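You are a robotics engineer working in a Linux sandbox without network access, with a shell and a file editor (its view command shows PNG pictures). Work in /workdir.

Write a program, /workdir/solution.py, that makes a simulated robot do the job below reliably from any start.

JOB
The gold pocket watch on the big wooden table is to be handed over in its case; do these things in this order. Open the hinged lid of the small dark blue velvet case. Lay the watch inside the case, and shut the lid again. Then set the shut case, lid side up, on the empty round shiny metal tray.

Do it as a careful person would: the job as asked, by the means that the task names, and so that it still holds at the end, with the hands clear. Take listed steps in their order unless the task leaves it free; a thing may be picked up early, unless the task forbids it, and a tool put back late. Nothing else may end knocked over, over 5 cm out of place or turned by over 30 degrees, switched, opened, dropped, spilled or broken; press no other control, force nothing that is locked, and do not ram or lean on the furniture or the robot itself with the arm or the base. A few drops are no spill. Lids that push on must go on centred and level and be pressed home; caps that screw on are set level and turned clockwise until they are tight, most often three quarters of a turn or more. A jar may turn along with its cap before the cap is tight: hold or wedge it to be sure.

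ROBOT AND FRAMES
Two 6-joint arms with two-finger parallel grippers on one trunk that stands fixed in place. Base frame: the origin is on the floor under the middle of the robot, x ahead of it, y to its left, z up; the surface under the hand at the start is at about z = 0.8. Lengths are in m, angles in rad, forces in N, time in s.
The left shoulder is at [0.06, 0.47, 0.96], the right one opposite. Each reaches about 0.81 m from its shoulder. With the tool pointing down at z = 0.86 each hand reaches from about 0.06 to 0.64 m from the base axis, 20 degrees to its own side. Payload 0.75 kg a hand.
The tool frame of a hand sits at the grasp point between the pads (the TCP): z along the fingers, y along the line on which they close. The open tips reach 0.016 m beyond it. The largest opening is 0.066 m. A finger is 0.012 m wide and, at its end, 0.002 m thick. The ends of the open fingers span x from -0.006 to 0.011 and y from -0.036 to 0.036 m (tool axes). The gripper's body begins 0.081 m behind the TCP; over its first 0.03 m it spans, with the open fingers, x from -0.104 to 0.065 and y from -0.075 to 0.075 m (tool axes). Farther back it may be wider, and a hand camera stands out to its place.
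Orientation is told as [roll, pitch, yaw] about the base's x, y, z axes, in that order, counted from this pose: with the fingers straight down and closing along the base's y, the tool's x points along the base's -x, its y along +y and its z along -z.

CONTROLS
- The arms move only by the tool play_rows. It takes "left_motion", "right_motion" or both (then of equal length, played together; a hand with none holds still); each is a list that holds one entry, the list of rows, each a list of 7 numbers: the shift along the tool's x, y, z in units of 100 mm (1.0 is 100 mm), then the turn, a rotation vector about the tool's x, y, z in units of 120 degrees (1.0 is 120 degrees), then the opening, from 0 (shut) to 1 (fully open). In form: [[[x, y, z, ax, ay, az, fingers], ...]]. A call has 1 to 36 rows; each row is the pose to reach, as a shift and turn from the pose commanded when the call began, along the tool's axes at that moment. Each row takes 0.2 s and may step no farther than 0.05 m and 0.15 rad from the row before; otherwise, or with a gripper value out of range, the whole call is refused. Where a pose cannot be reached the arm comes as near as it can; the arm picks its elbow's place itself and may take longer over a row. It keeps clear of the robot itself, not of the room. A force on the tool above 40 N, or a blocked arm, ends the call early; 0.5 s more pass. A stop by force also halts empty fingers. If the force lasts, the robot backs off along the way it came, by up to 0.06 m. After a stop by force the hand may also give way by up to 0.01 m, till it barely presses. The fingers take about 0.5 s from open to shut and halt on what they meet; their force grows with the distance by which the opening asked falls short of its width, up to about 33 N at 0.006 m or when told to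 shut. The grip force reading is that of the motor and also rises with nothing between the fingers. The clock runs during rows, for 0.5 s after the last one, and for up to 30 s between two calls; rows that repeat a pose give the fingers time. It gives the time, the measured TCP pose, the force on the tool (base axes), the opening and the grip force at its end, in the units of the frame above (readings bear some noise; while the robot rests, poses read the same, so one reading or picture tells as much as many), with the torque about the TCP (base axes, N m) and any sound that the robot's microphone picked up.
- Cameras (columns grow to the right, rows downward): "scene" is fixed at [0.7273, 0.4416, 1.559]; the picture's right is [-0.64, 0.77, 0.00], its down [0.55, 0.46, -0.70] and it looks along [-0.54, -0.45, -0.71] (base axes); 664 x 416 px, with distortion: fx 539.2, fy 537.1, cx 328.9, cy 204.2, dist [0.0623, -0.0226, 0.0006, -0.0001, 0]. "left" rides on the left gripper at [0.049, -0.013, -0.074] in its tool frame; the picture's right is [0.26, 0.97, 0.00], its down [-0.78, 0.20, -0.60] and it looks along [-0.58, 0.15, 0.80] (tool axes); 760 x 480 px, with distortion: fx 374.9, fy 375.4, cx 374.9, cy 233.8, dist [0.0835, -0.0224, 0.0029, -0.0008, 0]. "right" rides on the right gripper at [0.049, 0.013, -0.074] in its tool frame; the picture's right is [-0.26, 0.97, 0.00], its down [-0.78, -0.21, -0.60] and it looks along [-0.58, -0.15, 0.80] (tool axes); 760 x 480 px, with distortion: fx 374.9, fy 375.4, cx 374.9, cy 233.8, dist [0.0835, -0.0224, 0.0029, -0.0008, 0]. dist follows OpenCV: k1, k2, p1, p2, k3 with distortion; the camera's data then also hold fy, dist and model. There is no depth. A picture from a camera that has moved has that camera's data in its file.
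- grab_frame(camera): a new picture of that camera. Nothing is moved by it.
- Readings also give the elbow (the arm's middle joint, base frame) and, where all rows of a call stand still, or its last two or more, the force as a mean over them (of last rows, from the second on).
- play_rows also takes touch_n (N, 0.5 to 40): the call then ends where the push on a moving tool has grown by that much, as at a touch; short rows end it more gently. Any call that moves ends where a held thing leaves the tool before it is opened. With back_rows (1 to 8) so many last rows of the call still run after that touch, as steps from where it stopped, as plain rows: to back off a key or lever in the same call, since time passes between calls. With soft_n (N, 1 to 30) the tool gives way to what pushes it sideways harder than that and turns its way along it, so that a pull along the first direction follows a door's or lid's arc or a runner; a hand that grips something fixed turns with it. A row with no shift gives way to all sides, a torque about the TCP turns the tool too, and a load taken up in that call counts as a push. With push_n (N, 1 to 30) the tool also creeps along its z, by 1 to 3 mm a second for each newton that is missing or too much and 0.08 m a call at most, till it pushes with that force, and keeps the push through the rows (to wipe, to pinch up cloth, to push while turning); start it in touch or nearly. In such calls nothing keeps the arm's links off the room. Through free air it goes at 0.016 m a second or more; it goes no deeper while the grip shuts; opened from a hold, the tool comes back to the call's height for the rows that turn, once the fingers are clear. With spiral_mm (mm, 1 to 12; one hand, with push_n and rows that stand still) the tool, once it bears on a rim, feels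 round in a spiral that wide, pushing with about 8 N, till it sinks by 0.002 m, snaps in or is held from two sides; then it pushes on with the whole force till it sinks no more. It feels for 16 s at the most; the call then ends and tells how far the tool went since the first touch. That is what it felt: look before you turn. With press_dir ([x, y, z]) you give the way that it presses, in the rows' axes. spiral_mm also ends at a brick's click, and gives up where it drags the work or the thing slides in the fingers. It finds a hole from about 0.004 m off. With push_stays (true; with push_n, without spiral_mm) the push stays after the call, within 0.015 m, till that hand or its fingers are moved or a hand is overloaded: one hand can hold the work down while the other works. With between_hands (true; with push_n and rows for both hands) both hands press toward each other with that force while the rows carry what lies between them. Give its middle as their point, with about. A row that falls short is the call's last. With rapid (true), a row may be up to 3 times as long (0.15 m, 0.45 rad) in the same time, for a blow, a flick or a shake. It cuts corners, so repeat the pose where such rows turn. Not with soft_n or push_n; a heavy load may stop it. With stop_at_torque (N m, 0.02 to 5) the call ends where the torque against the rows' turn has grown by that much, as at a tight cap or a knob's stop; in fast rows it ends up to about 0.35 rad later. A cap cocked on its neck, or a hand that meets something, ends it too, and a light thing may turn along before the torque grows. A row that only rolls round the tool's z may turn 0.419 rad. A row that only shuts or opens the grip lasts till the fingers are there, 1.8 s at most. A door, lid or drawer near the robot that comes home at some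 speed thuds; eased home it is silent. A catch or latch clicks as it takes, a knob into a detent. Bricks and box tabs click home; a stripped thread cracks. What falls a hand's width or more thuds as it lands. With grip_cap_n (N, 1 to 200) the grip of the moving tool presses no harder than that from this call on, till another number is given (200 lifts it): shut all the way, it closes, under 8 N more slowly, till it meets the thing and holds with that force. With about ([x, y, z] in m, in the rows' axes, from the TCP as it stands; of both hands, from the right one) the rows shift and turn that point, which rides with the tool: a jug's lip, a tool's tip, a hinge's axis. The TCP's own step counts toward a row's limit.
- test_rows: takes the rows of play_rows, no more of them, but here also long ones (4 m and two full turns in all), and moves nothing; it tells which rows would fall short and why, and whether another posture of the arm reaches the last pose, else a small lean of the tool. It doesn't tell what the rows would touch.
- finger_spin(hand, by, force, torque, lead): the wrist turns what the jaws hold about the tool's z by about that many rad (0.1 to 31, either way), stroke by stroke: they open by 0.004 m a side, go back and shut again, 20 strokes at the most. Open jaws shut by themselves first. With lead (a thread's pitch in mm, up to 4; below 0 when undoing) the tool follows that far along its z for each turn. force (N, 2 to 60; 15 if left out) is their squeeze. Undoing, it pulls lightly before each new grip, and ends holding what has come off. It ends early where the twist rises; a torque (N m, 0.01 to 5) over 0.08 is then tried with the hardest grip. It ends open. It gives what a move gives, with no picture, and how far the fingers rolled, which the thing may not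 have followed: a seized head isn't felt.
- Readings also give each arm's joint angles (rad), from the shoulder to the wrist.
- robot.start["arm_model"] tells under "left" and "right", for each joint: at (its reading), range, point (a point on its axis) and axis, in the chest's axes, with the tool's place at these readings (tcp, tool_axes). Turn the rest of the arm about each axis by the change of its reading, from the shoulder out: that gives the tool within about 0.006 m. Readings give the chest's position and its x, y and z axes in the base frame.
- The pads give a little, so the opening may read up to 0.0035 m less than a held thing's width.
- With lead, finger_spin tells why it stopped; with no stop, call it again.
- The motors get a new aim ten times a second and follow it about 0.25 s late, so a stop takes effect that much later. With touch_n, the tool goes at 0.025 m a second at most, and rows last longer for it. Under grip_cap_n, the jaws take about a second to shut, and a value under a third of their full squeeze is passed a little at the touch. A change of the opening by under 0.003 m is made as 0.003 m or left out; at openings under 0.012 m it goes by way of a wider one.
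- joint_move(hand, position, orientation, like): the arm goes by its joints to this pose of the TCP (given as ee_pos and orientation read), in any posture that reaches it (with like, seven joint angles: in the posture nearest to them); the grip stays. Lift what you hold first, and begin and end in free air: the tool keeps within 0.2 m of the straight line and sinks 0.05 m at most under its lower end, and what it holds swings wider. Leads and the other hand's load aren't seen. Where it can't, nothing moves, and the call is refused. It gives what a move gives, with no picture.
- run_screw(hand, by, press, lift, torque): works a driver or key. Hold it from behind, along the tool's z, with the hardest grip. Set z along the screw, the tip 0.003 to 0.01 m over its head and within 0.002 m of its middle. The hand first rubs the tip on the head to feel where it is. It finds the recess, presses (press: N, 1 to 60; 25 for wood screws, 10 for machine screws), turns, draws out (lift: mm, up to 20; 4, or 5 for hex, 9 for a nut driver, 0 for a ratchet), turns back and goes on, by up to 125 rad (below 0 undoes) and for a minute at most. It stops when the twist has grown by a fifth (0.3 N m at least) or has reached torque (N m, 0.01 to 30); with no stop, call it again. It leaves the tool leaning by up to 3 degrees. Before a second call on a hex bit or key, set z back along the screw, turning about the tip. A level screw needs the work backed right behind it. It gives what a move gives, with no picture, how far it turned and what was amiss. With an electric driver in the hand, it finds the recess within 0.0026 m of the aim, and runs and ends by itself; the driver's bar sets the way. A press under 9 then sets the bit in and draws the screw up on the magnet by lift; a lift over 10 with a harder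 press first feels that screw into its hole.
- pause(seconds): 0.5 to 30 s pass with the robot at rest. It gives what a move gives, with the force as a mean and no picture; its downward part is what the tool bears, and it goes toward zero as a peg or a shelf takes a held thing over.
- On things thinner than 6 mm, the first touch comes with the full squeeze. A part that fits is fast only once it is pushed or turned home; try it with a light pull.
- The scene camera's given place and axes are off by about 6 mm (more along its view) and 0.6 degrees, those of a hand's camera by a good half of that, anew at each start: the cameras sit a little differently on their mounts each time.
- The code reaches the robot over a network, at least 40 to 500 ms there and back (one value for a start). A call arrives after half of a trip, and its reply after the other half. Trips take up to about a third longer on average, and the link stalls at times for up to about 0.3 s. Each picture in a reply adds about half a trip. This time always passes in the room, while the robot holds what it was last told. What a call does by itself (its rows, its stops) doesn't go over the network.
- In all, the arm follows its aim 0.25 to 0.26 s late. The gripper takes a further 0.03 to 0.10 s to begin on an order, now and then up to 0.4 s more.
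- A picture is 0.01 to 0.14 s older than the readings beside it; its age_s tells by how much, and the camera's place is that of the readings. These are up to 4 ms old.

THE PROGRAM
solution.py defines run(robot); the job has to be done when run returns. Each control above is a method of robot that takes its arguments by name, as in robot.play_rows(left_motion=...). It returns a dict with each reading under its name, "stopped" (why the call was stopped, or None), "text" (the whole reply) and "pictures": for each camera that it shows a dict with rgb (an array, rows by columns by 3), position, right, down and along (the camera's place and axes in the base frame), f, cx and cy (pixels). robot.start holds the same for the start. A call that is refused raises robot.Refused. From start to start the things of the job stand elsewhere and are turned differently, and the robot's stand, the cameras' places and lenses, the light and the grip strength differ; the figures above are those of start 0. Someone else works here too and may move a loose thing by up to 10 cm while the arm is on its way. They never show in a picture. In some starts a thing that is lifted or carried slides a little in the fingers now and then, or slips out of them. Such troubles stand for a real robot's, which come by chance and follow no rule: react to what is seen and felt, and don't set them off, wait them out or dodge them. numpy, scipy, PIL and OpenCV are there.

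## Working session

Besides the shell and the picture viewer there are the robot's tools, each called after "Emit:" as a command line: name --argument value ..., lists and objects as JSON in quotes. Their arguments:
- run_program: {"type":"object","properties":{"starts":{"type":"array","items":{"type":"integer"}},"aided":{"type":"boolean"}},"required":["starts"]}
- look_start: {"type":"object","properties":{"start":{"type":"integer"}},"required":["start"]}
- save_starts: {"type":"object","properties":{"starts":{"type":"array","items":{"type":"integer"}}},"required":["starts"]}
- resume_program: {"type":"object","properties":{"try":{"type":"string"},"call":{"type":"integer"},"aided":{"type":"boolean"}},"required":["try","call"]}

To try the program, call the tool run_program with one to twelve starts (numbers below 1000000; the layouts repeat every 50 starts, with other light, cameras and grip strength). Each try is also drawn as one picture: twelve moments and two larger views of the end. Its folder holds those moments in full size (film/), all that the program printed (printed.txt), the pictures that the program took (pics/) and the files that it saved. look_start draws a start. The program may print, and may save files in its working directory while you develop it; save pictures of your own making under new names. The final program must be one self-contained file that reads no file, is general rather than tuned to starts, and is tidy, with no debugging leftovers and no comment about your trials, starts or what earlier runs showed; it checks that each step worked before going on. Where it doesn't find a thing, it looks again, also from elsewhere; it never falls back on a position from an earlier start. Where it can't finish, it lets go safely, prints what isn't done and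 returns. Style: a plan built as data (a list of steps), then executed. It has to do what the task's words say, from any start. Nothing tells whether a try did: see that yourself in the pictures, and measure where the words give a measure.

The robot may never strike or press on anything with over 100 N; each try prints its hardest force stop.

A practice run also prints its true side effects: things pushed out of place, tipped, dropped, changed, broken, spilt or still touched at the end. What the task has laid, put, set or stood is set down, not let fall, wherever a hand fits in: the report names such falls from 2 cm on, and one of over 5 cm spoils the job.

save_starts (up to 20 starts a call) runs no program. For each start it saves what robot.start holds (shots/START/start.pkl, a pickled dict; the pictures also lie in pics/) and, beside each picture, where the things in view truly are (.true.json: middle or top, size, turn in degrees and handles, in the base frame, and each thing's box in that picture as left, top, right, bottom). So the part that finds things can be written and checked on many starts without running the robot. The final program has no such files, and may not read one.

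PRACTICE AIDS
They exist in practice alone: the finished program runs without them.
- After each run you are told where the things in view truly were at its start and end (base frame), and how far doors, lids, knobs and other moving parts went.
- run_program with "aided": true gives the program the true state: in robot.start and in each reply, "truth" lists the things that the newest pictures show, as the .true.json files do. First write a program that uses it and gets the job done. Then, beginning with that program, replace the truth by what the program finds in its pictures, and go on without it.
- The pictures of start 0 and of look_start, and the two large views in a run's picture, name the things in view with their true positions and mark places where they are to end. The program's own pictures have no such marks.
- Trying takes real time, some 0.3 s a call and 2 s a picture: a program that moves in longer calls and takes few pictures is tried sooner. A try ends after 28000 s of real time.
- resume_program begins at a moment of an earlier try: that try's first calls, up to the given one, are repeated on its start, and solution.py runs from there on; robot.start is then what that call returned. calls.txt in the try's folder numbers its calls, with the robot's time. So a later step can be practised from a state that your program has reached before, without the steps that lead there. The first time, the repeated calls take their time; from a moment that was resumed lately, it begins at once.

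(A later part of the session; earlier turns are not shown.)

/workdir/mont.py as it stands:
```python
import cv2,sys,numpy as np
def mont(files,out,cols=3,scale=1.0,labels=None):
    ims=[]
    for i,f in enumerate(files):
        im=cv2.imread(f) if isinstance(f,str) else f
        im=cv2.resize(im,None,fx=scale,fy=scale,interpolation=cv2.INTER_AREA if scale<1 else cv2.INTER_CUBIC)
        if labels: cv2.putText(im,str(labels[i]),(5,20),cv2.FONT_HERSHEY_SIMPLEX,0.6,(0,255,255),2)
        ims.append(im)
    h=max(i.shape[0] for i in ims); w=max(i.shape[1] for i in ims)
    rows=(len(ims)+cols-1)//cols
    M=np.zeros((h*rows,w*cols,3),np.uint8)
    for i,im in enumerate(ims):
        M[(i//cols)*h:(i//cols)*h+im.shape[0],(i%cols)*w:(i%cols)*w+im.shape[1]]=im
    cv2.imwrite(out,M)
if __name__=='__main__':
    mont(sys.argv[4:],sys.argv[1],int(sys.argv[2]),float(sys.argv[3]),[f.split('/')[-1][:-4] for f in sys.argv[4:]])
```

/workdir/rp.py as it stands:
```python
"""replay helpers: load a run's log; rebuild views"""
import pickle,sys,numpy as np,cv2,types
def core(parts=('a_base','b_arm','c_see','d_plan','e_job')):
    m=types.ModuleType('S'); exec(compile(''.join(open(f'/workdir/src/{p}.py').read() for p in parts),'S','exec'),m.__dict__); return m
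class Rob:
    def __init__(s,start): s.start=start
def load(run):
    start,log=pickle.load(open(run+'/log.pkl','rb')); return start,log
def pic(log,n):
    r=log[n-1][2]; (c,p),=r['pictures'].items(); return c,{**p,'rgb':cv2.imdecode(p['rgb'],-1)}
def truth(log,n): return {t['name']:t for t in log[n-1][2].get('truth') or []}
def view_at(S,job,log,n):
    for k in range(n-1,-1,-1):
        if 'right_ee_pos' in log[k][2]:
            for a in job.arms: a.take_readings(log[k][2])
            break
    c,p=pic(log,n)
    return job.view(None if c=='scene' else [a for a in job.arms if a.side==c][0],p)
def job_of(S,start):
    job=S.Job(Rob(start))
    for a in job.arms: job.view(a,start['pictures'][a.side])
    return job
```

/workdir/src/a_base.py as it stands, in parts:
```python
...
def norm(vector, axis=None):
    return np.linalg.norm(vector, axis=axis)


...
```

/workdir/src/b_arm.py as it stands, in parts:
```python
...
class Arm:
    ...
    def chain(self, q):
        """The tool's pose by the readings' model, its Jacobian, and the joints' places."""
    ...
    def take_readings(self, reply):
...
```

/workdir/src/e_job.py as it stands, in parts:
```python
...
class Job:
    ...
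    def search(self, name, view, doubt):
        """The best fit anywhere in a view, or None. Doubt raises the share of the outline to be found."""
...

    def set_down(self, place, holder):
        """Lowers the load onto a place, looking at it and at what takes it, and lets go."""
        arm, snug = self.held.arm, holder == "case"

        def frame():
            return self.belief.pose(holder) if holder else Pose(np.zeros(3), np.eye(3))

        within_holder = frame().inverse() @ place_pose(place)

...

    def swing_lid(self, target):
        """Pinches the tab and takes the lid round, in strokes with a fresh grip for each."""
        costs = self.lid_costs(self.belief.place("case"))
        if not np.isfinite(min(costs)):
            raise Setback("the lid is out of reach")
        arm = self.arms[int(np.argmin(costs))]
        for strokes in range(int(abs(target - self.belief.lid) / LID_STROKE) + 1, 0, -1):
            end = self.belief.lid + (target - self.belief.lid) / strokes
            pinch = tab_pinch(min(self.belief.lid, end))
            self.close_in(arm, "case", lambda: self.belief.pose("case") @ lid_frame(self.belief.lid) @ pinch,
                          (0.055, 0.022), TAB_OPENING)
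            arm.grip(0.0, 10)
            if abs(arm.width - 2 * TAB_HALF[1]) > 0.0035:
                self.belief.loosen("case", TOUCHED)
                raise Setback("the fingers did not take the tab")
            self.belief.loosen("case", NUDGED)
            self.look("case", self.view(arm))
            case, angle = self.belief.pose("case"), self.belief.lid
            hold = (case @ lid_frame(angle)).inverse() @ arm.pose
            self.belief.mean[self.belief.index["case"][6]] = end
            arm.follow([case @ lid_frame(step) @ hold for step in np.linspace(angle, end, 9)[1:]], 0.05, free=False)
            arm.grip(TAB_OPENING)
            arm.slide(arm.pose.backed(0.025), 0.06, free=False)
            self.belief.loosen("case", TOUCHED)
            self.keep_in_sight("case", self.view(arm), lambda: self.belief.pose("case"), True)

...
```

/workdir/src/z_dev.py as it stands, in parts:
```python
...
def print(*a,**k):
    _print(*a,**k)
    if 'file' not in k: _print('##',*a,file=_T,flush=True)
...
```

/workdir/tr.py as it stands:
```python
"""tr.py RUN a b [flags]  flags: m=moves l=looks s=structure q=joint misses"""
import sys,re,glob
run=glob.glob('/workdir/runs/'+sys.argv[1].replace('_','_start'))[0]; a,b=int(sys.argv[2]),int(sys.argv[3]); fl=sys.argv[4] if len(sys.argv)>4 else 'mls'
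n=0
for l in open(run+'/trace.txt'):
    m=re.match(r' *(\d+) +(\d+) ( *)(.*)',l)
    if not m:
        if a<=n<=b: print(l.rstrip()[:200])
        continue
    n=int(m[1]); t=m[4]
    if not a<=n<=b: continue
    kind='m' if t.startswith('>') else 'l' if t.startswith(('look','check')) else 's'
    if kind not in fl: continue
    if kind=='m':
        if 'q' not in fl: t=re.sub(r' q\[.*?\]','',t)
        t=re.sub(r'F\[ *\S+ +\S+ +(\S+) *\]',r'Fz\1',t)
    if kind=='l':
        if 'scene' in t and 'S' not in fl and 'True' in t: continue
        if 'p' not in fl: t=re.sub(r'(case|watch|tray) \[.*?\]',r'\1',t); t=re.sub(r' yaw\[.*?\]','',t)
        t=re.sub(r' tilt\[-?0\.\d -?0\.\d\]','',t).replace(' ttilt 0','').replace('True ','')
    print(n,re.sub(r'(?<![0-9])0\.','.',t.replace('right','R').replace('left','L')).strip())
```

Emit:
run_program --starts '[5,6,7,8,9,10,11,12]' --aided true

```text
start 5: the program ran to its end; ended at 238 s after 162 calls; force stops 0; side effects: none; picture: runs/012_start5/film.png
truly, at the start (base frame, m): jewel case lid middle [0.361, -0.207, 0.829], turned to -0.0 degrees (shut 0.0, open 100.0); pocket watch middle [0.48, -0.112, 0.806], turned -33.0 degrees; jewel case inside top [0.361, -0.207, 0.806], turned 147.0 degrees; velvet jewel case middle [0.361, -0.207, 0.811], turned 147.0 degrees; tarnished salver middle [0.397, 0.289, 0.808], turned 96.0 degrees; walnut middle [0.594, -0.009, 0.82], turned -45.0 degrees; juice glass middle [0.6, 0.13, 0.843], turned 90.0 degrees; walnut middle [0.594, -0.051, 0.82], turned 50.0 degrees; walnut middle [0.63, 0.012, 0.82], turned -78.0 degrees; napkin ring middle [0.32, -0.4, 0.813], turned 90.0 degrees; nut dish middle [0.63, -0.03, 0.81], turned 90.0 degrees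; walnut middle [0.63, -0.072, 0.82], turned 102.0 degrees; walnut middle [0.666, -0.009, 0.82], turned -130.0 degrees; walnut middle [0.666, -0.051, 0.82], turned 135.0 degrees; leather coaster middle [0.575, -0.21, 0.803], turned 90.0 degrees; orange half middle [0.63, 0.27, 0.826], turned 90.0 degrees
truly, at the end (base frame, m): jewel case lid middle [0.397, 0.29, 0.833], turned to -0.0 degrees (shut 0.0, open 100.0); jewel case inside top [0.397, 0.29, 0.81], turned 105.0 degrees; velvet jewel case middle [0.397, 0.29, 0.815], turned 105.0 degrees; tarnished salver middle [0.397, 0.289, 0.808], turned 96.0 degrees; napkin ring middle [0.32, -0.4, 0.813], turned 90.0 degrees; lighter trigger middle [0.565, -0.592, 0.823], slid to -0.0 (shut 0.0, open 0.005); candle lighter middle [0.565, -0.62, 0.81], turned -90.0 degrees; leather coaster middle [0.575, -0.41, 0.803], turned 90.0 degrees; leather coaster middle [0.575, -0.31, 0.803], turned 90.0 degrees
truly, parts that move: jewel case lid turns from 0 (shut) to 100 (open) degrees: -0 at the start, -0 to 96.6 on the way, -0 at the end; lighter trigger slides from 0 (shut) to 5 (open) mm: -0 at the start, -0 to -0 on the way, -0 at the end
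open the lid: the case is not as it was
Done: the watch is in its shut case on the tray.
calls 162 t 237 real 664 near (0.044, 'napkin ring')

start 6: the program ran to its end; ended at 258 s after 186 calls; force stops 0; side effects: none; picture: runs/012_start6/film.png
truly, at the start (base frame, m): jewel case lid middle [0.292, -0.18, 0.829], turned to -0.0 degrees (shut 0.0, open 100.0); pocket watch middle [0.463, -0.074, 0.806], turned -96.0 degrees; jewel case inside top [0.292, -0.18, 0.806], turned -71.0 degrees; velvet jewel case middle [0.292, -0.18, 0.811], turned -71.0 degrees; tarnished salver middle [0.313, 0.252, 0.808], turned 166.0 degrees; walnut middle [0.594, -0.009, 0.82], turned -45.0 degrees; walnut middle [0.594, -0.05, 0.82], turned 50.0 degrees; napkin ring middle [0.32, -0.4, 0.813], turned 90.0 degrees; juice glass middle [0.6, 0.13, 0.843], turned 90.0 degrees; walnut middle [0.63, 0.012, 0.82], turned -78.0 degrees; nut dish middle [0.63, -0.03, 0.81], turned 90.0 degrees; walnut middle [0.63, -0.071, 0.82], turned 102.0 degrees; walnut middle [0.666, -0.009, 0.82], turned -130.0 degrees; walnut middle [0.666, -0.05, 0.82], turned 135.0 degrees; leather coaster middle [0.575, -0.21, 0.803], turned 90.0 degrees; leather coaster middle [0.575, -0.31, 0.803], turned 90.0 degrees
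truly, at the end (base frame, m): jewel case lid middle [0.314, 0.251, 0.833], turned to -0.0 degrees (shut 0.0, open 100.0); jewel case inside top [0.314, 0.251, 0.81], turned -105.0 degrees; velvet jewel case middle [0.314, 0.251, 0.815], turned -105.0 degrees; tarnished salver middle [0.313, 0.252, 0.808], turned 166.0 degrees; napkin ring middle [0.32, -0.4, 0.813], turned 90.0 degrees; lighter trigger middle [0.565, -0.592, 0.823], slid to -0.0 (shut 0.0, open 0.005); candle lighter middle [0.565, -0.62, 0.81], turned -90.0 degrees; leather coaster middle [0.575, -0.41, 0.803], turned 90.0 degrees; orange half middle [0.595, 0.33, 0.826], turned 90.0 degrees; leather coaster middle [0.575, -0.31, 0.803], turned 90.0 degrees; water jug middle [0.64, 0.67, 0.905], turned -70.0 degrees
truly, parts that move: jewel case lid turns from 0 (shut) to 100 (open) degrees: -0 at the start, -0 to 94.9 on the way, -0 at the end; lighter trigger slides from 0 (shut) to 5 (open) mm: -0 at the start, -0 to -0 on the way, -0 at the end
open the lid: the case is not as it was
open the lid: the case is not as it was
Done: the watch is in its shut case on the tray.
calls 186 t 258 real 727 near (0.064, 'nut dish')

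start 7: the program ran to its end; ended at 203 s after 125 calls; force stops 0; side effects: none; picture: runs/012_start7/film.png
truly, at the start (base frame, m): jewel case lid middle [0.313, -0.156, 0.829], turned to -0.0 degrees (shut 0.0, open 100.0); pocket watch middle [0.277, -0.036, 0.806], turned -115.0 degrees; jewel case inside top [0.313, -0.156, 0.806], turned -120.0 degrees; velvet jewel case middle [0.313, -0.156, 0.811], turned -120.0 degrees; tarnished salver middle [0.364, 0.151, 0.808], turned -36.0 degrees; leather coaster middle [0.575, -0.36, 0.803], turned 90.0 degrees; leather coaster middle [0.575, -0.26, 0.803], turned 90.0 degrees; candle lighter middle [0.565, -0.57, 0.81], turned -90.0 degrees; walnut middle [0.594, 0.041, 0.82], turned -45.0 degrees; walnut middle [0.594, -0.001, 0.82], turned 50.0 degrees; candle snuffer middle [0.67, -0.544, 0.82], turned -90.0 degrees; juice glass middle [0.6, 0.18, 0.843], turned 90.0 degrees; walnut middle [0.63, 0.062, 0.82], turned -78.0 degrees; walnut middle [0.63, -0.022, 0.82], turned 102.0 degrees; nut dish middle [0.63, 0.02, 0.81], turned 90.0 degrees; napkin middle [0.75, -0.3, 0.802], its own corners [[0.831, -0.382, 0.801], [0.832, -0.375, 0.802], [0.826, -0.377, 0.803], [0.824, -0.379, 0.804]], 26% lying open
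truly, at the end (base frame, m): jewel case lid middle [0.365, 0.149, 0.833], turned to -0.0 degrees (shut 0.0, open 100.0); jewel case inside top [0.365, 0.149, 0.81], turned 46.0 degrees; velvet jewel case middle [0.365, 0.149, 0.815], turned 46.0 degrees; tarnished salver middle [0.364, 0.151, 0.808], turned -36.0 degrees; napkin ring middle [0.32, -0.35, 0.813], turned 90.0 degrees; lighter trigger middle [0.565, -0.542, 0.823], slid to -0.0 (shut 0.0, open 0.005); candle lighter middle [0.565, -0.57, 0.81], turned -90.0 degrees; leather coaster middle [0.575, -0.36, 0.803], turned 90.0 degrees; orange half middle [0.596, 0.38, 0.826], turned 90.0 degrees; side plate middle [0.63, 0.36, 0.81], turned 90.0 degrees; orange half middle [0.63, 0.32, 0.826], turned 90.0 degrees
truly, parts that move: jewel case lid turns from 0 (shut) to 100 (open) degrees: -0 at the start, -0 to 97.8 on the way, -0 at the end; lighter trigger slides from 0 (shut) to 5 (open) mm: -0 at the start, -0 to -0 on the way, -0 at the end
Done: the watch is in its shut case on the tray.
calls 125 t 203 real 508 near (0.104, 'leather coaster')

start 8: the program ran to its end; ended at 174 s after 123 calls; force stops 1, the hardest at 40 N; side effects: none; picture: runs/012_start8/film.png
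truly, at the start (base frame, m): jewel case lid middle [0.37, -0.182, 0.829], turned to -0.0 degrees (shut 0.0, open 100.0); pocket watch middle [0.505, -0.137, 0.806], turned 131.0 degrees; jewel case inside top [0.37, -0.182, 0.806], turned -174.0 degrees; velvet jewel case middle [0.37, -0.182, 0.811], turned -174.0 degrees; tarnished salver middle [0.422, 0.127, 0.808], turned -10.0 degrees; napkin ring middle [0.37, -0.4, 0.813], turned 90.0 degrees; leather coaster middle [0.625, -0.31, 0.803], turned 90.0 degrees; leather coaster middle [0.625, -0.41, 0.803], turned 90.0 degrees; leather coaster middle [0.625, -0.21, 0.803], turned 90.0 degrees; candle lighter middle [0.615, -0.62, 0.81], turned -90.0 degrees; candle snuffer middle [0.72, -0.594, 0.82], turned -90.0 degrees; walnut middle [0.644, -0.051, 0.82], turned 50.0 degrees; walnut middle [0.68, -0.072, 0.82], turned 102.0 degrees; walnut middle [0.644, -0.009, 0.82], turned -45.0 degrees; napkin middle [0.8, -0.35, 0.802], its own corners [[0.881, -0.432, 0.801], [0.882, -0.425, 0.802], [0.876, -0.427, 0.803], [0.874, -0.429, 0.804]], 26% lying open; juice glass middle [0.65, 0.13, 0.843], turned 90.0 degrees
truly, at the end (base frame, m): jewel case lid middle [0.423, 0.124, 0.833], turned to -0.0 degrees (shut 0.0, open 100.0); jewel case inside top [0.423, 0.125, 0.81], turned 74.0 degrees; velvet jewel case middle [0.423, 0.125, 0.815], turned 74.0 degrees; tarnished salver middle [0.422, 0.127, 0.808], turned -10.0 degrees; napkin ring middle [0.37, -0.4, 0.813], turned 90.0 degrees; lighter trigger middle [0.615, -0.592, 0.823], slid to -0.0 (shut 0.0, open 0.005); candle lighter middle [0.615, -0.62, 0.81], turned -90.0 degrees; leather coaster middle [0.625, -0.41, 0.803], turned 90.0 degrees
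truly, parts that move: jewel case lid turns from 0 (shut) to 100 (open) degrees: -0 at the start, -0 to 98.1 on the way, -0 at the end; lighter trigger slides from 0 (shut) to 5 (open) mm: -0 at the start, -0 to -0 on the way, -0 at the end
take the hands away: the right arm was stopped: stopped in row 3 (right hand): the force on the tool passed its limit at 40 N (the readings are from after the stop); the commanded pose is now the measured one
Done: the watch is in its shut case on the tray.
calls 123 t 174 real 467 near (0.081, 'leather coaster')

start 9: the program ran to its end; ended at 211 s after 155 calls; force stops 0; side effects: none; picture: runs/012_start9/film.png
truly, at the start (base frame, m): jewel case lid middle [0.292, -0.144, 0.829], turned to -0.0 degrees (shut 0.0, open 100.0); pocket watch middle [0.356, -0.008, 0.806], turned 161.0 degrees; jewel case inside top [0.292, -0.144, 0.806], turned 170.0 degrees; velvet jewel case middle [0.292, -0.144, 0.811], turned 170.0 degrees; tarnished salver middle [0.385, 0.18, 0.808], turned 140.0 degrees; napkin ring middle [0.32, -0.35, 0.813], turned 90.0 degrees; walnut middle [0.594, 0.041, 0.82], turned -45.0 degrees; walnut middle [0.594, -0.001, 0.82], turned 50.0 degrees; juice glass middle [0.6, 0.18, 0.843], turned 90.0 degrees; leather coaster middle [0.575, -0.16, 0.803], turned 90.0 degrees; leather coaster middle [0.575, -0.26, 0.803], turned 90.0 degrees; walnut middle [0.63, 0.062, 0.82], turned -78.0 degrees; walnut middle [0.63, -0.022, 0.82], turned 102.0 degrees; nut dish middle [0.63, 0.02, 0.81], turned 90.0 degrees; leather coaster middle [0.575, -0.36, 0.803], turned 90.0 degrees; walnut middle [0.666, 0.041, 0.82], turned -130.0 degrees
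truly, at the end (base frame, m): jewel case lid middle [0.384, 0.182, 0.833], turned to -0.0 degrees (shut 0.0, open 100.0); pocket watch middle [0.386, 0.186, 0.816], turned 130.0 degrees; jewel case inside top [0.384, 0.182, 0.81], turned -120.0 degrees; velvet jewel case middle [0.384, 0.182, 0.815], turned -120.0 degrees; tarnished salver middle [0.385, 0.18, 0.808], turned 140.0 degrees; napkin ring middle [0.32, -0.35, 0.813], turned 90.0 degrees; lighter trigger middle [0.565, -0.542, 0.823], slid to -0.0 (shut 0.0, open 0.005); candle lighter middle [0.565, -0.57, 0.81], turned -90.0 degrees; leather coaster middle [0.575, -0.36, 0.803], turned 90.0 degrees; orange half middle [0.596, 0.38, 0.826], turned 90.0 degrees; leather coaster middle [0.575, -0.26, 0.803], turned 90.0 degrees; side plate middle [0.63, 0.36, 0.81], turned 90.0 degrees; orange half middle [0.63, 0.32, 0.826], turned 90.0 degrees
truly, parts that move: jewel case lid turns from 0 (shut) to 100 (open) degrees: -0 at the start, -0 to 100 on the way, -0 at the end; lighter trigger slides from 0 (shut) to 5 (open) mm: -0 at the start, -0 to -0 on the way, -0 at the end
lay the watch in the case: the right arm was stopped: stopped in row 8 (right hand): the held thing left the tool; the commanded pose is now the measured one
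Done: the watch is in its shut case on the tray.
calls 155 t 210 real 548 near (0.108, 'napkin ring')

start 10: the program ran to its end; ended at 267 s after 173 calls; force stops 0; side effects: none; picture: runs/012_start10/film.png
truly, at the start (base frame, m): jewel case lid middle [0.386, -0.08, 0.829], turned to -0.0 degrees (shut 0.0, open 100.0); pocket watch middle [0.286, -0.029, 0.806], turned 148.0 degrees; jewel case inside top [0.386, -0.08, 0.806], turned 114.0 degrees; velvet jewel case middle [0.386, -0.08, 0.811], turned 114.0 degrees; tarnished salver middle [0.384, 0.288, 0.808], turned 72.0 degrees; napkin ring middle [0.32, -0.35, 0.813], turned 90.0 degrees; leather coaster middle [0.575, -0.16, 0.803], turned 90.0 degrees; leather coaster middle [0.575, -0.26, 0.803], turned 90.0 degrees; juice glass middle [0.6, 0.18, 0.843], turned 90.0 degrees; walnut middle [0.594, 0.041, 0.82], turned -45.0 degrees; walnut middle [0.594, 0.0, 0.82], turned 50.0 degrees; walnut middle [0.63, -0.021, 0.82], turned 102.0 degrees; walnut middle [0.63, 0.062, 0.82], turned -78.0 degrees; leather coaster middle [0.575, -0.36, 0.803], turned 90.0 degrees; nut dish middle [0.63, 0.02, 0.81], turned 90.0 degrees; walnut middle [0.666, 0.041, 0.82], turned -130.0 degrees
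truly, at the end (base frame, m): jewel case lid middle [0.387, 0.289, 0.833], turned to -0.0 degrees (shut 0.0, open 100.0); jewel case inside top [0.387, 0.289, 0.81], turned -105.0 degrees; velvet jewel case middle [0.387, 0.289, 0.815], turned -105.0 degrees; tarnished salver middle [0.384, 0.288, 0.808], turned 72.0 degrees; napkin ring middle [0.32, -0.35, 0.813], turned 90.0 degrees; lighter trigger middle [0.565, -0.542, 0.823], slid to -0.0 (shut 0.0, open 0.005); candle lighter middle [0.565, -0.57, 0.81], turned -90.0 degrees; orange half middle [0.595, 0.38, 0.826], turned 90.0 degrees; leather coaster middle [0.575, -0.36, 0.803], turned 90.0 degrees; side plate middle [0.63, 0.36, 0.81], turned 90.0 degrees; orange half middle [0.63, 0.32, 0.826], turned 90.0 degrees
truly, parts that move: jewel case lid turns from 0 (shut) to 100 (open) degrees: -0 at the start, -0 to 92.3 on the way, -0 at the end; lighter trigger slides from 0 (shut) to 5 (open) mm: -0 at the start, -0 to -0 on the way, -0 at the end
Done: the watch is in its shut case on the tray.
calls 173 t 267 real 685 near (0.074, 'side plate')

start 11: the program ran to its end; ended at 231 s after 153 calls; force stops 0; side effects: none; picture: runs/012_start11/film.png
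truly, at the start (base frame, m): jewel case lid middle [0.316, -0.131, 0.829], turned to -0.0 degrees (shut 0.0, open 100.0); pocket watch middle [0.286, -0.014, 0.806], turned -149.0 degrees; jewel case inside top [0.316, -0.131, 0.806], turned 135.0 degrees; velvet jewel case middle [0.316, -0.131, 0.811], turned 135.0 degrees; tarnished salver middle [0.355, 0.252, 0.808], turned 109.0 degrees; napkin ring middle [0.32, -0.4, 0.813], turned 90.0 degrees; juice glass middle [0.6, 0.13, 0.843], turned 90.0 degrees; leather coaster middle [0.575, -0.21, 0.803], turned 90.0 degrees; leather coaster middle [0.575, -0.31, 0.803], turned 90.0 degrees; walnut middle [0.594, -0.009, 0.82], turned -45.0 degrees; walnut middle [0.594, -0.05, 0.82], turned 50.0 degrees; walnut middle [0.63, 0.012, 0.82], turned -78.0 degrees; leather coaster middle [0.575, -0.41, 0.803], turned 90.0 degrees; orange half middle [0.63, 0.27, 0.826], turned 90.0 degrees; orange half middle [0.595, 0.33, 0.826], turned 90.0 degrees; walnut middle [0.63, -0.071, 0.82], turned 102.0 degrees
truly, at the end (base frame, m): jewel case lid middle [0.356, 0.253, 0.833], turned to -0.0 degrees (shut 0.0, open 100.0); jewel case inside top [0.356, 0.253, 0.81], turned 75.0 degrees; velvet jewel case middle [0.356, 0.253, 0.815], turned 75.0 degrees; tarnished salver middle [0.355, 0.252, 0.808], turned 109.0 degrees; napkin ring middle [0.32, -0.4, 0.813], turned 90.0 degrees; lighter trigger middle [0.565, -0.592, 0.823], slid to -0.0 (shut 0.0, open 0.005); leather coaster middle [0.575, -0.41, 0.803], turned 90.0 degrees; candle lighter middle [0.565, -0.62, 0.81], turned -90.0 degrees; orange half middle [0.595, 0.33, 0.826], turned 90.0 degrees; leather coaster middle [0.575, -0.31, 0.803], turned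 90.0 degrees; water jug middle [0.64, 0.67, 0.905], turned -70.0 degrees
truly, parts that move: jewel case lid turns from 0 (shut) to 100 (open) degrees: -0 at the start, -0 to 96.5 on the way, -0 at the end; lighter trigger slides from 0 (shut) to 5 (open) mm: -0 at the start, -0 to -0 on the way, -0 at the end
lay the watch in the case: the watch does not show where it was
Done: the watch is in its shut case on the tray.
calls 153 t 231 real 585 near (0.088, 'side plate')

start 12: the program ran to its end; ended at 199 s after 149 calls; force stops 0; side effects: none; picture: runs/012_start12/film.png
truly, at the start (base frame, m): jewel case lid middle [0.404, -0.158, 0.829], turned to -0.0 degrees (shut 0.0, open 100.0); pocket watch middle [0.518, -0.03, 0.806], turned 86.0 degrees; jewel case inside top [0.404, -0.158, 0.806], turned -165.0 degrees; velvet jewel case middle [0.404, -0.158, 0.811], turned -165.0 degrees; tarnished salver middle [0.406, 0.228, 0.808], turned 62.0 degrees; napkin ring middle [0.37, -0.4, 0.813], turned 90.0 degrees; leather coaster middle [0.625, -0.21, 0.803], turned 90.0 degrees; juice glass middle [0.65, 0.13, 0.843], turned 90.0 degrees; walnut middle [0.644, -0.009, 0.82], turned -45.0 degrees; leather coaster middle [0.625, -0.31, 0.803], turned 90.0 degrees; walnut middle [0.644, -0.051, 0.82], turned 50.0 degrees; walnut middle [0.68, 0.012, 0.82], turned -78.0 degrees; walnut middle [0.68, -0.072, 0.82], turned 102.0 degrees; nut dish middle [0.68, -0.03, 0.81], turned 90.0 degrees; leather coaster middle [0.625, -0.41, 0.803], turned 90.0 degrees; walnut middle [0.716, -0.009, 0.82], turned -130.0 degrees
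truly, at the end (base frame, m): jewel case lid middle [0.407, 0.228, 0.833], turned to -0.0 degrees (shut 0.0, open 100.0); jewel case inside top [0.407, 0.228, 0.81], turned -165.0 degrees; velvet jewel case middle [0.407, 0.228, 0.815], turned -165.0 degrees; tarnished salver middle [0.406, 0.228, 0.808], turned 62.0 degrees; napkin ring middle [0.37, -0.4, 0.813], turned 90.0 degrees; lighter trigger middle [0.615, -0.592, 0.823], slid to -0.0 (shut 0.0, open 0.005); candle lighter middle [0.615, -0.62, 0.81], turned -90.0 degrees; leather coaster middle [0.625, -0.41, 0.803], turned 90.0 degrees
truly, parts that move: jewel case lid turns from 0 (shut) to 100 (open) degrees: -0 at the start, -0 to 96.7 on the way, -0 at the end; lighter trigger slides from 0 (shut) to 5 (open) mm: -0 at the start, -0 to -0 on the way, -0 at the end
Done: the watch is in its shut case on the tray.
calls 149 t 199 real 532 near (0.055, 'nut dish')
```

```bash
cd /workdir && cat > audit.py <<'EOF'
"""audit.py RUNPREFIX: anomalies per try"""
import sys,re,glob,numpy as np
for run in sorted(glob.glob(f'runs/{sys.argv[1]}_start*'),key=lambda s:int(s.split('start')[1])):
    L=open(run+'/trace.txt').read().split('\n'); out=[]; ctx=''; n=0; F=0; picks=''; low=[];tilts=[]
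    for l in L:
        m=re.match(r' *(\d+) +(\d+) ( *)(.*)',l)
        if not m:
            if l.startswith('##') and 'Done' not in l and 'calls' not in l: out.append(f'{n}:{l[3:].split(": ",1)[-1][:45]}')
            if '!!' in l and ('near' in l or ctx!='swing_lid'): out.append(f'{n}:'+l.strip()[3:].split(' ',1)[1][:30])
            continue
        n=int(m[1]); t=m[4]; w=t.split()
        if w[0] in('swing_lid','pick','lift','carry','set_down','let_go','recover'): ctx=w[0]
        if w[0]=='pick': picks+=w[1][0]+w[2][0].upper()+' '
        if w[0]=='>':
            f=np.linalg.norm(np.array(re.search(r'F\[(.*?)\]',t)[1].split(),float)); F=max(F,f)
        if w[0] in('look','check'):
            sh=[float(x) for x in re.findall(r'(\d\.\d\d)/\d\.\d\d/',t)]; nm=re.search(r'(case|watch|tray) \[',t)[1]
            if w[2]=='False' or (w[2] not in('None',) and sh and max(sh)<.75 and nm!='tray'): low.append(f"{n}{w[1][0]}{nm[0]}{'F' if w[2]=='False' else ''}{max(sh or [0]):.2f}".replace('0.','.'))
            k=re.search(r'ttilt (\d+)',t)
            if k and int(k[1])>=4: tilts.append(f'{n}{nm[0]}{k[1]}')
            e=re.search(r'ERR\[(.*?)\]( \[(.*?)\])?',t)
            if e and w[1]!='scene' and w[2]!='None' and w[2]!='False' and (np.linalg.norm(np.array(e[1].split(),float))>14 or abs(float(e[3] or 0))>8): out.append(f'{n}:{nm} ERR{e[1]} {e[3]}')
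    print(run[5:].replace('start',''),picks,f'F{F:.0f}','|','; '.join(out),'| low',' '.join(low),'| tilt',' '.join(tilts))
EOF
python3 audit.py 012; python3 tr.py 012_8 115 123 msq; python3 tr.py 012_6 7 30 lsSp | grep -v 'tray\|watch' | cut -c1-170
```

```text
012_5 cR cR wR cR cL  F32 | 11:the case is not as it was | low  | tilt 
012_6 cR cR wR cR cL  F26 | 11:the case is not as it was; 15:case ERR0.6 -1.7 0.0 179.7; 15:the case is not as it was; 18:case ERR1.8 -0.5 -0.0 179.8 | low 59rc.68 | tilt 
012_7 wR cR  F34 |  | low 125sc.65 | tilt 
012_8 wR cR  F39 | 119:stopped in row 3 (right hand):; 121:the right arm was stopped: stopped in row 3 ( | low 98rc.71 111rc.70 114rc.58 118rc.72 123sc.67 | tilt 
012_9 wR wR cR  F37 | 52:stopped in row 8 (right hand):; 54:the right arm was stopped: stopped in row 8 (; 82:watch ERR5.3 -6.0 2.6 -10.8; 139:case ERR11.1 -8.5 -1.3 -0.2; 148:case ERR11.3 -8.4 -0.5 -0.1; 152:case ERR11.6 -8.3 -0.7 -0.5 | low 82rw.68 142rc.66 145rc.65 148rc.59 152rc.72 155sc.70 | tilt 84w6 86w6 88w6
012_10 cR wR cR cL  F30 |  | low 46rc.73 173sc.61 | tilt 
012_11 cR wR wR cL  F28 | 57:the watch does not show where it was | low 57rwF.00 153sc.71 | tilt 
012_12 wR cR cL  F33 |  | low 142lc.67 | tilt 61w4 65w4
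115 let_go
116 grip (.066,) -> 66.1 f .0
117 > R [409.7 79.1 850.0][-105.9 36.3] miss[-1.5 .3 .6] q[1.9 -1.2 -.9 -1.2 5.4 1.1] Fz-6.5
119 > R [398.5 61.0 927.4][-106.1 18.5] miss[.5 -.7 7.4] q[-.3 -10.9 -2.6 -3.4 5.3 3.1] Fz-8.4
  !! 120 stopped in row 3 (right hand): the force on the tool passed its limit at 40 N (the readings are from after the stop); the commanded pose is now the measured one []
121 > R [401.6 52.1 935.3][-106.9 18.1] miss[118.5 527.1 -112.2] q[959.8 1313.0 -1399.4 127.9 -212.0 -307.8] Fz-1.9
## take the hands away: the right arm was stopped: stopped in row 3 (right hand): the force on the tool passed its limit at 40 N (the readings are from after the stop); the commanded pose is now the m
121 recover
122 > R [281.3 -475.6 1047.4][-179.1 .4] miss[1.3 2.4 -.2] q[10.7 .5 .2 -.2 -6.4 7.9] Fz7.
## Done: the watch is in its shut case on the tray.
## calls 123 t 174 real 467 near (0.081, 'leather coaster')
7 look scene 1.00/1.00/.2 case [289.8 -185.4 800.0] yaw[-160.7] lid[.0] ERR[-2.2 -5.4 .0] [.3] tlid -.0
7 find_tab
7 swing_lid
7 close_in R case
7 hover R
9 look R 1.00/1.00/1.6 case [294.6 -181.7 800.0] yaw[-160.8] lid[.0] ERR[2.6 -1.7 .0] [.2] tlid -.0
11 look R .00/.73/.0 .00/.73/.0 1.00/.81/.7 1.00/.81/1.0 1.00/.81/1.3 case [282.6 -234.6 800.0] yaw[-161.1] lid[.0] ERR[3.6 1.4 .0] [-.1] tlid -.0
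## open the lid: the case is not as it was
11 recover
13 look scene None .00/.00/.0 .00/.00/.0 case [282.6 -234.6 800.0] yaw[-161.1] lid[.0] ERR[8.6 24.4 .0] [-1.1] tlid -.0
13 find_tab
13 move case cost .5 R grip[.0 -21.1 5.0][90.0 -.0] to[340.0 -220.0 800.0][160.0] final True (.5s)
13 move case cost .5 R grip[.0 -19.4 6.0][-90.0 12.0] to[340.0 -180.0 800.0][180.0] final True (.5s)
13 pick case R
13 close_in R case
13 hover R
15 look R .00/.65/.0 .15/.82/3.4 .96/.89/.5 .96/.89/.7 .96/.89/1.2 case [274.6 -260.7 800.0] yaw[19.7] lid[-.0] ERR[.6 -1.7 .0] [179.7] tlid -.0
## open the lid: the case is not as it was
15 recover
16 look scene None .00/.00/.0 .00/.00/.0 case [274.6 -260.7 800.0] yaw[19.7] lid[-.0] ERR[.6 -1.7 .0] [179.7] tlid -.0
16 find_tab
18 look R .98/.78/.9 case [275.8 -259.5 800.0] yaw[19.8] lid[-.0] ERR[1.8 -.5 -.0] [179.8] tlid -.0
21 look R .96/.79/.6 case [275.6 -259.0 800.0] yaw[-160.3] lid[-.0] ERR[1.6 -.0 -.0] [-.3] tlid -.0
21 move case cost 2.0 R grip[.0 -23.9 5.0][-90.0 .0] to[360.0 -240.0 800.0][160.0] final True (.5s)
21 move case cost 1.5 R grip[.0 -23.9 5.0][-90.0 .0] to[360.0 -240.0 800.0][160.0] final True (.4s)
21 pick case R
21 close_in R case
21 hover R
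24 look R .96/.76/.1 case [275.6 -259.0 800.0] yaw[-160.2] lid[-.0] ERR[1.6 .0 -.0] [-.2] tlid -.0
26 look R .98/.92/.2 case [275.7 -258.9 800.0] yaw[-160.2] lid[-.0] ERR[1.7 .1 -.0] [-.2] tlid -.0
28 look R .98/1.00/.3 case [275.8 -258.8 800.0] yaw[-160.3] lid[-.0] ERR[1.8 .2 -.0] [-.3] tlid -.0
30 look R .98/.86/.5 case [275.9 -258.8 800.0] yaw[-160.2] lid[.0] ERR[1.9 .2 -.0] [-.2] tlid -.0
```

```bash
cd /workdir && python3 tr.py 012_9 49 92 lsm | cut -c1-150 | grep -v 'close_in\|hover\|look R [1.]*[.0-9]*/[.0-9]*/[.0-9]* case'; python3 tr.py 012_11 53 62 lsSp | cut -c1-150 | grep -v 'tray\|case'; cat > c4.py <<'EOF'
from rp import *
import glob
S=core(); D=[]
for run in glob.glob('runs/01[12]_*'):
    start,log=load(run); job=job_of(S,start)
    for n,k,r in log:
        if n=='play_rows':
            a=job.arms[0 if 'right_motion' in k else 1]; a.take_readings(r)
            D.append((np.linalg.norm(a.chain(a.q)[2][4]-a.shoulder),a.q[4],np.linalg.norm(r[a.side+'_contact_force'])))
D=np.array(D)
for lo in np.arange(.2,.61,.02):
    m=(D[:,0]>=lo)&(D[:,0]<lo+.02)
    if m.sum(): print('%.2f'%lo,m.sum(),np.percentile(D[m,2],[50,90,100]).round())
print(job.arms[0].upper_arm+job.arms[0].forearm)
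EOF
python3 c4.py
```

```text
49 > R [364.8 -15.3 802.0][-163.7 8.1] miss[.3 .2 .4] Fz4.2
50 look R .95/1.00/.9 watch ERR[7.8 -7.3 .0] [-1.9]
51 grip (.0, 20) -> 46.5 f 20.3
52 check R  .96/.88/.2 watch ERR[8.2 -7.0 .0] [-1.2] grip[-.5 .4 1.9][-54.7 8.3] w46.5
52 lift
  !! 53 stopped in row 8 (right hand): the held thing left the tool; the commanded pose is now the measured one []
54 > R [362.8 -15.0 838.0][-163.7 8.1] miss[-2.1 .7 2.1] Fz-2.4
## lay the watch in the case: the right arm was stopped: stopped in row 8 (right hand): the held thing left the tool; the commanded pose is now the me
54 recover
55 grip (.012,) -> 12.0 f .1
56 > R [358.7 -15.6 915.8][-163.5 3.5] miss[-2.5 -.1 -4.0] Fz-4.4
57 move watch cost 1.0 R grip[-.4 .5 1.7][-53.0 8.0] to[301.2 -162.6 806.0][141.2] final True (.0s)
57 pick watch R
58 > R [346.9 -20.3 921.0][-162.2 7.9] miss[.2 .1 1.1] Fz1.8
59 look R .90/1.00/1.2 watch ERR[7.3 -7.4 .1] [-4.0]
60 > R [355.8 -19.6 853.9][-164.0 7.7] miss[-.6 -1.1 -3.1] Fz6.1
61 look R .90/1.00/.7 watch ERR[7.5 -7.4 .1] [-1.8]
62 > R [361.1 -18.9 820.0][-161.7 8.1] miss[-.3 -1.8 -1.8] Fz6.1
63 look R .92/1.00/1.5 watch ERR[7.8 -7.1 .0] [-1.2]
64 > R [361.9 -16.2 821.1][-161.3 7.9] miss[.2 .7 -.6] Fz-.3
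65 look R .94/1.00/.7 watch ERR[7.7 -7.3 .0] [-1.3]
66 > R [365.1 -15.5 803.0][-161.5 8.1] miss[.8 .6 1.3] Fz5.4
67 look R .94/1.00/.9 watch ERR[8.0 -7.1 .0] [-.1]
68 grip (.0, 20) -> 46.5 f 20.0
69 check R  .95/.89/.3 watch ERR[8.5 -6.4 -.2] [-2.0] grip[-.8 .8 2.4][-53.4 8.2] w46.5
69 lift
70 > R [365.5 -16.6 835.5][-161.3 8.0] miss[-.1 -.7 -.9] Fz-10.1
71 check R  .95/.88/.2 watch ERR[8.5 -7.2 -.0] [-.9] grip[-.8 .8 2.5][-54.4 8.2] w46.5
72 move watch cost 1.0 R grip[-.8 .8 2.5][-54.4 8.2] to[301.3 -162.6 806.0][141.1] final True (.0s)
72 carry  case
73 > R [328.1 -75.4 836.3][140.1 7.9] miss[.5 1.4 .6] Fz-6.6
75 > R [302.4 -163.7 836.7][86.5 8.0] miss[.6 -.0 .5] Fz-4.1
75 set_down  case
76 check R  1.00/.88/.1 watch ERR[6.2 -7.5 -.7] [-1.6] grip[-1.0 .8 2.4][-53.9 8.3] w46.5
77 > R [300.3 -164.0 828.0][87.1 8.2] miss[-1.1 -.2 -.4] Fz6.4
78 check R  .91/.88/.2 watch ERR[6.0 -7.8 -.5] [-2.0] grip[-1.0 .7 2.5][-52.9 8.3] w46.5
79 > R [300.6 -163.5 820.6][88.5 8.8] miss[-.8 .5 -.9] Fz4.5
80 check R  .92/.88/.1 watch ERR[6.3 -7.2 -.8] [-1.7] ttilt 1 grip[-1.0 .8 2.4][-52.9 8.5] w46.5
81 > R [301.3 -163.2 821.8][88.7 8.5] miss[-.1 .9 .5] Fz-5.9
82 check R  .68/.85/1.6 watch tilt[-1.9 5.7] ERR[5.3 -6.0 2.6] [-10.8] ttilt 1 grip[-2.6 .1 -.7][-44.6 6.5] w46.5
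83 > R [303.4 -162.8 810.7][96.1 5.9] miss[.4 1.1 6.3] Fz1.3
84 check R  .95/.88/1.4 watch tilt[3.3 -5.5] ERR[6.6 -6.7 -.4] [-.4] ttilt 6 grip[-1.0 .9 2.1][-54.4 8.6] w46.5
85 > R [303.5 -162.4 810.4][95.8 6.1] miss[2.0 .7 4.2] Fz14.1
86 check R  .80/.88/.1 watch tilt[3.1 -5.4] ERR[6.7 -7.4 -.6] [-.9] ttilt 6 grip[-1.0 .8 2.0][-54.2 8.6] w46.5
87 > R [303.5 -162.1 810.5][95.9 5.9] miss[2.2 .4 5.5] Fz16.6
88 check R  .96/.88/.1 watch tilt[3.2 -5.4] ERR[6.7 -7.2 -.5] [-2.0] ttilt 6 grip[-1.0 .8 1.9][-54.0 8.5] w46.5
88 let_go
89 grip (.055,) -> 54.7 f .1
90 > R [305.7 -156.6 855.5][96.1 5.3] miss[.5 -.1 -.2] Fz-8.8
91 look R 1.00/1.00/.7 watch ERR[6.8 -6.9 .0] [-1.0]
91 look_into_case
92 > R [301.6 -155.5 866.8][79.4 5.3] miss[1.1 .4 1.9] Fz-7.2
53 look scene None .00/.00/.0 .00/.00/.0 .58/.50/.1 .25/1.00/.3 .50/1.00/.4 watch [285.2 -6.8 800.0] yaw[-59.6] ERR[-.8 7.2 .0] [-.6]
53 move watch cost .5 R grip[-.4 -.5 1.7][53.0 8.0] to[331.6 -138.6 806.0][-59.7] final True (.0s)
53 pick watch R
53 close_in R watch
53 hover R
55 look R .95/1.00/1.5 watch [284.2 -7.1 800.0] yaw[-58.8] ERR[-1.8 6.9 -.0] [.2]
57 look R False .00/1.00/.0 .00/1.00/.0 watch [284.2 -7.1 800.0] yaw[-58.8] ERR[-68.8 24.9 -.0] [3.2]
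57 recover
59 look scene .92/.54/.2 watch [375.5 -30.7 800.0] yaw[-58.8] ERR[-1.5 7.3 .0] [3.2]
59 move watch cost .7 R grip[-.4 -.5 1.7][53.0 8.0] to[331.7 -138.5 806.0][-59.7] final True (.0s)
59 pick watch R
59 close_in R watch
59 hover R
61 look R .91/1.00/.5 watch [375.6 -30.2 800.0] yaw[-61.3] ERR[-1.4 7.8 -.0] [.7]
0.26 3 [12. 14. 14.]
0.28 5 [11. 15. 17.]
0.30 16 [12. 19. 23.]
0.32 24 [ 8. 14. 16.]
0.34 50 [10. 15. 18.]
0.36 85 [13. 16. 20.]
0.38 45 [11. 17. 18.]
0.40 76 [ 9. 17. 20.]
0.42 61 [ 9. 16. 21.]
0.44 53 [11. 19. 22.]
0.46 94 [10. 19. 21.]
0.48 21 [17. 21. 22.]
0.50 73 [ 9. 22. 27.]
0.52 152 [17. 24. 28.]
0.54 151 [17. 26. 29.]
0.56 51 [25. 30. 37.]
0.58 17 [31. 36. 39.]
0.6059186859350689
```

```bash
cd /workdir/runs; python3 ../mont.py ../v/a.png 3 0.8 012_start9/d082_right_watch.jpg 012_start9/d086_right_watch.jpg 012_start9/d148_right_case.jpg 012_start6/d059_right_case.jpg 012_start8/d098_right_case.jpg 012_start10/d173_scene_case.jpg
```

```text
(no output)
```

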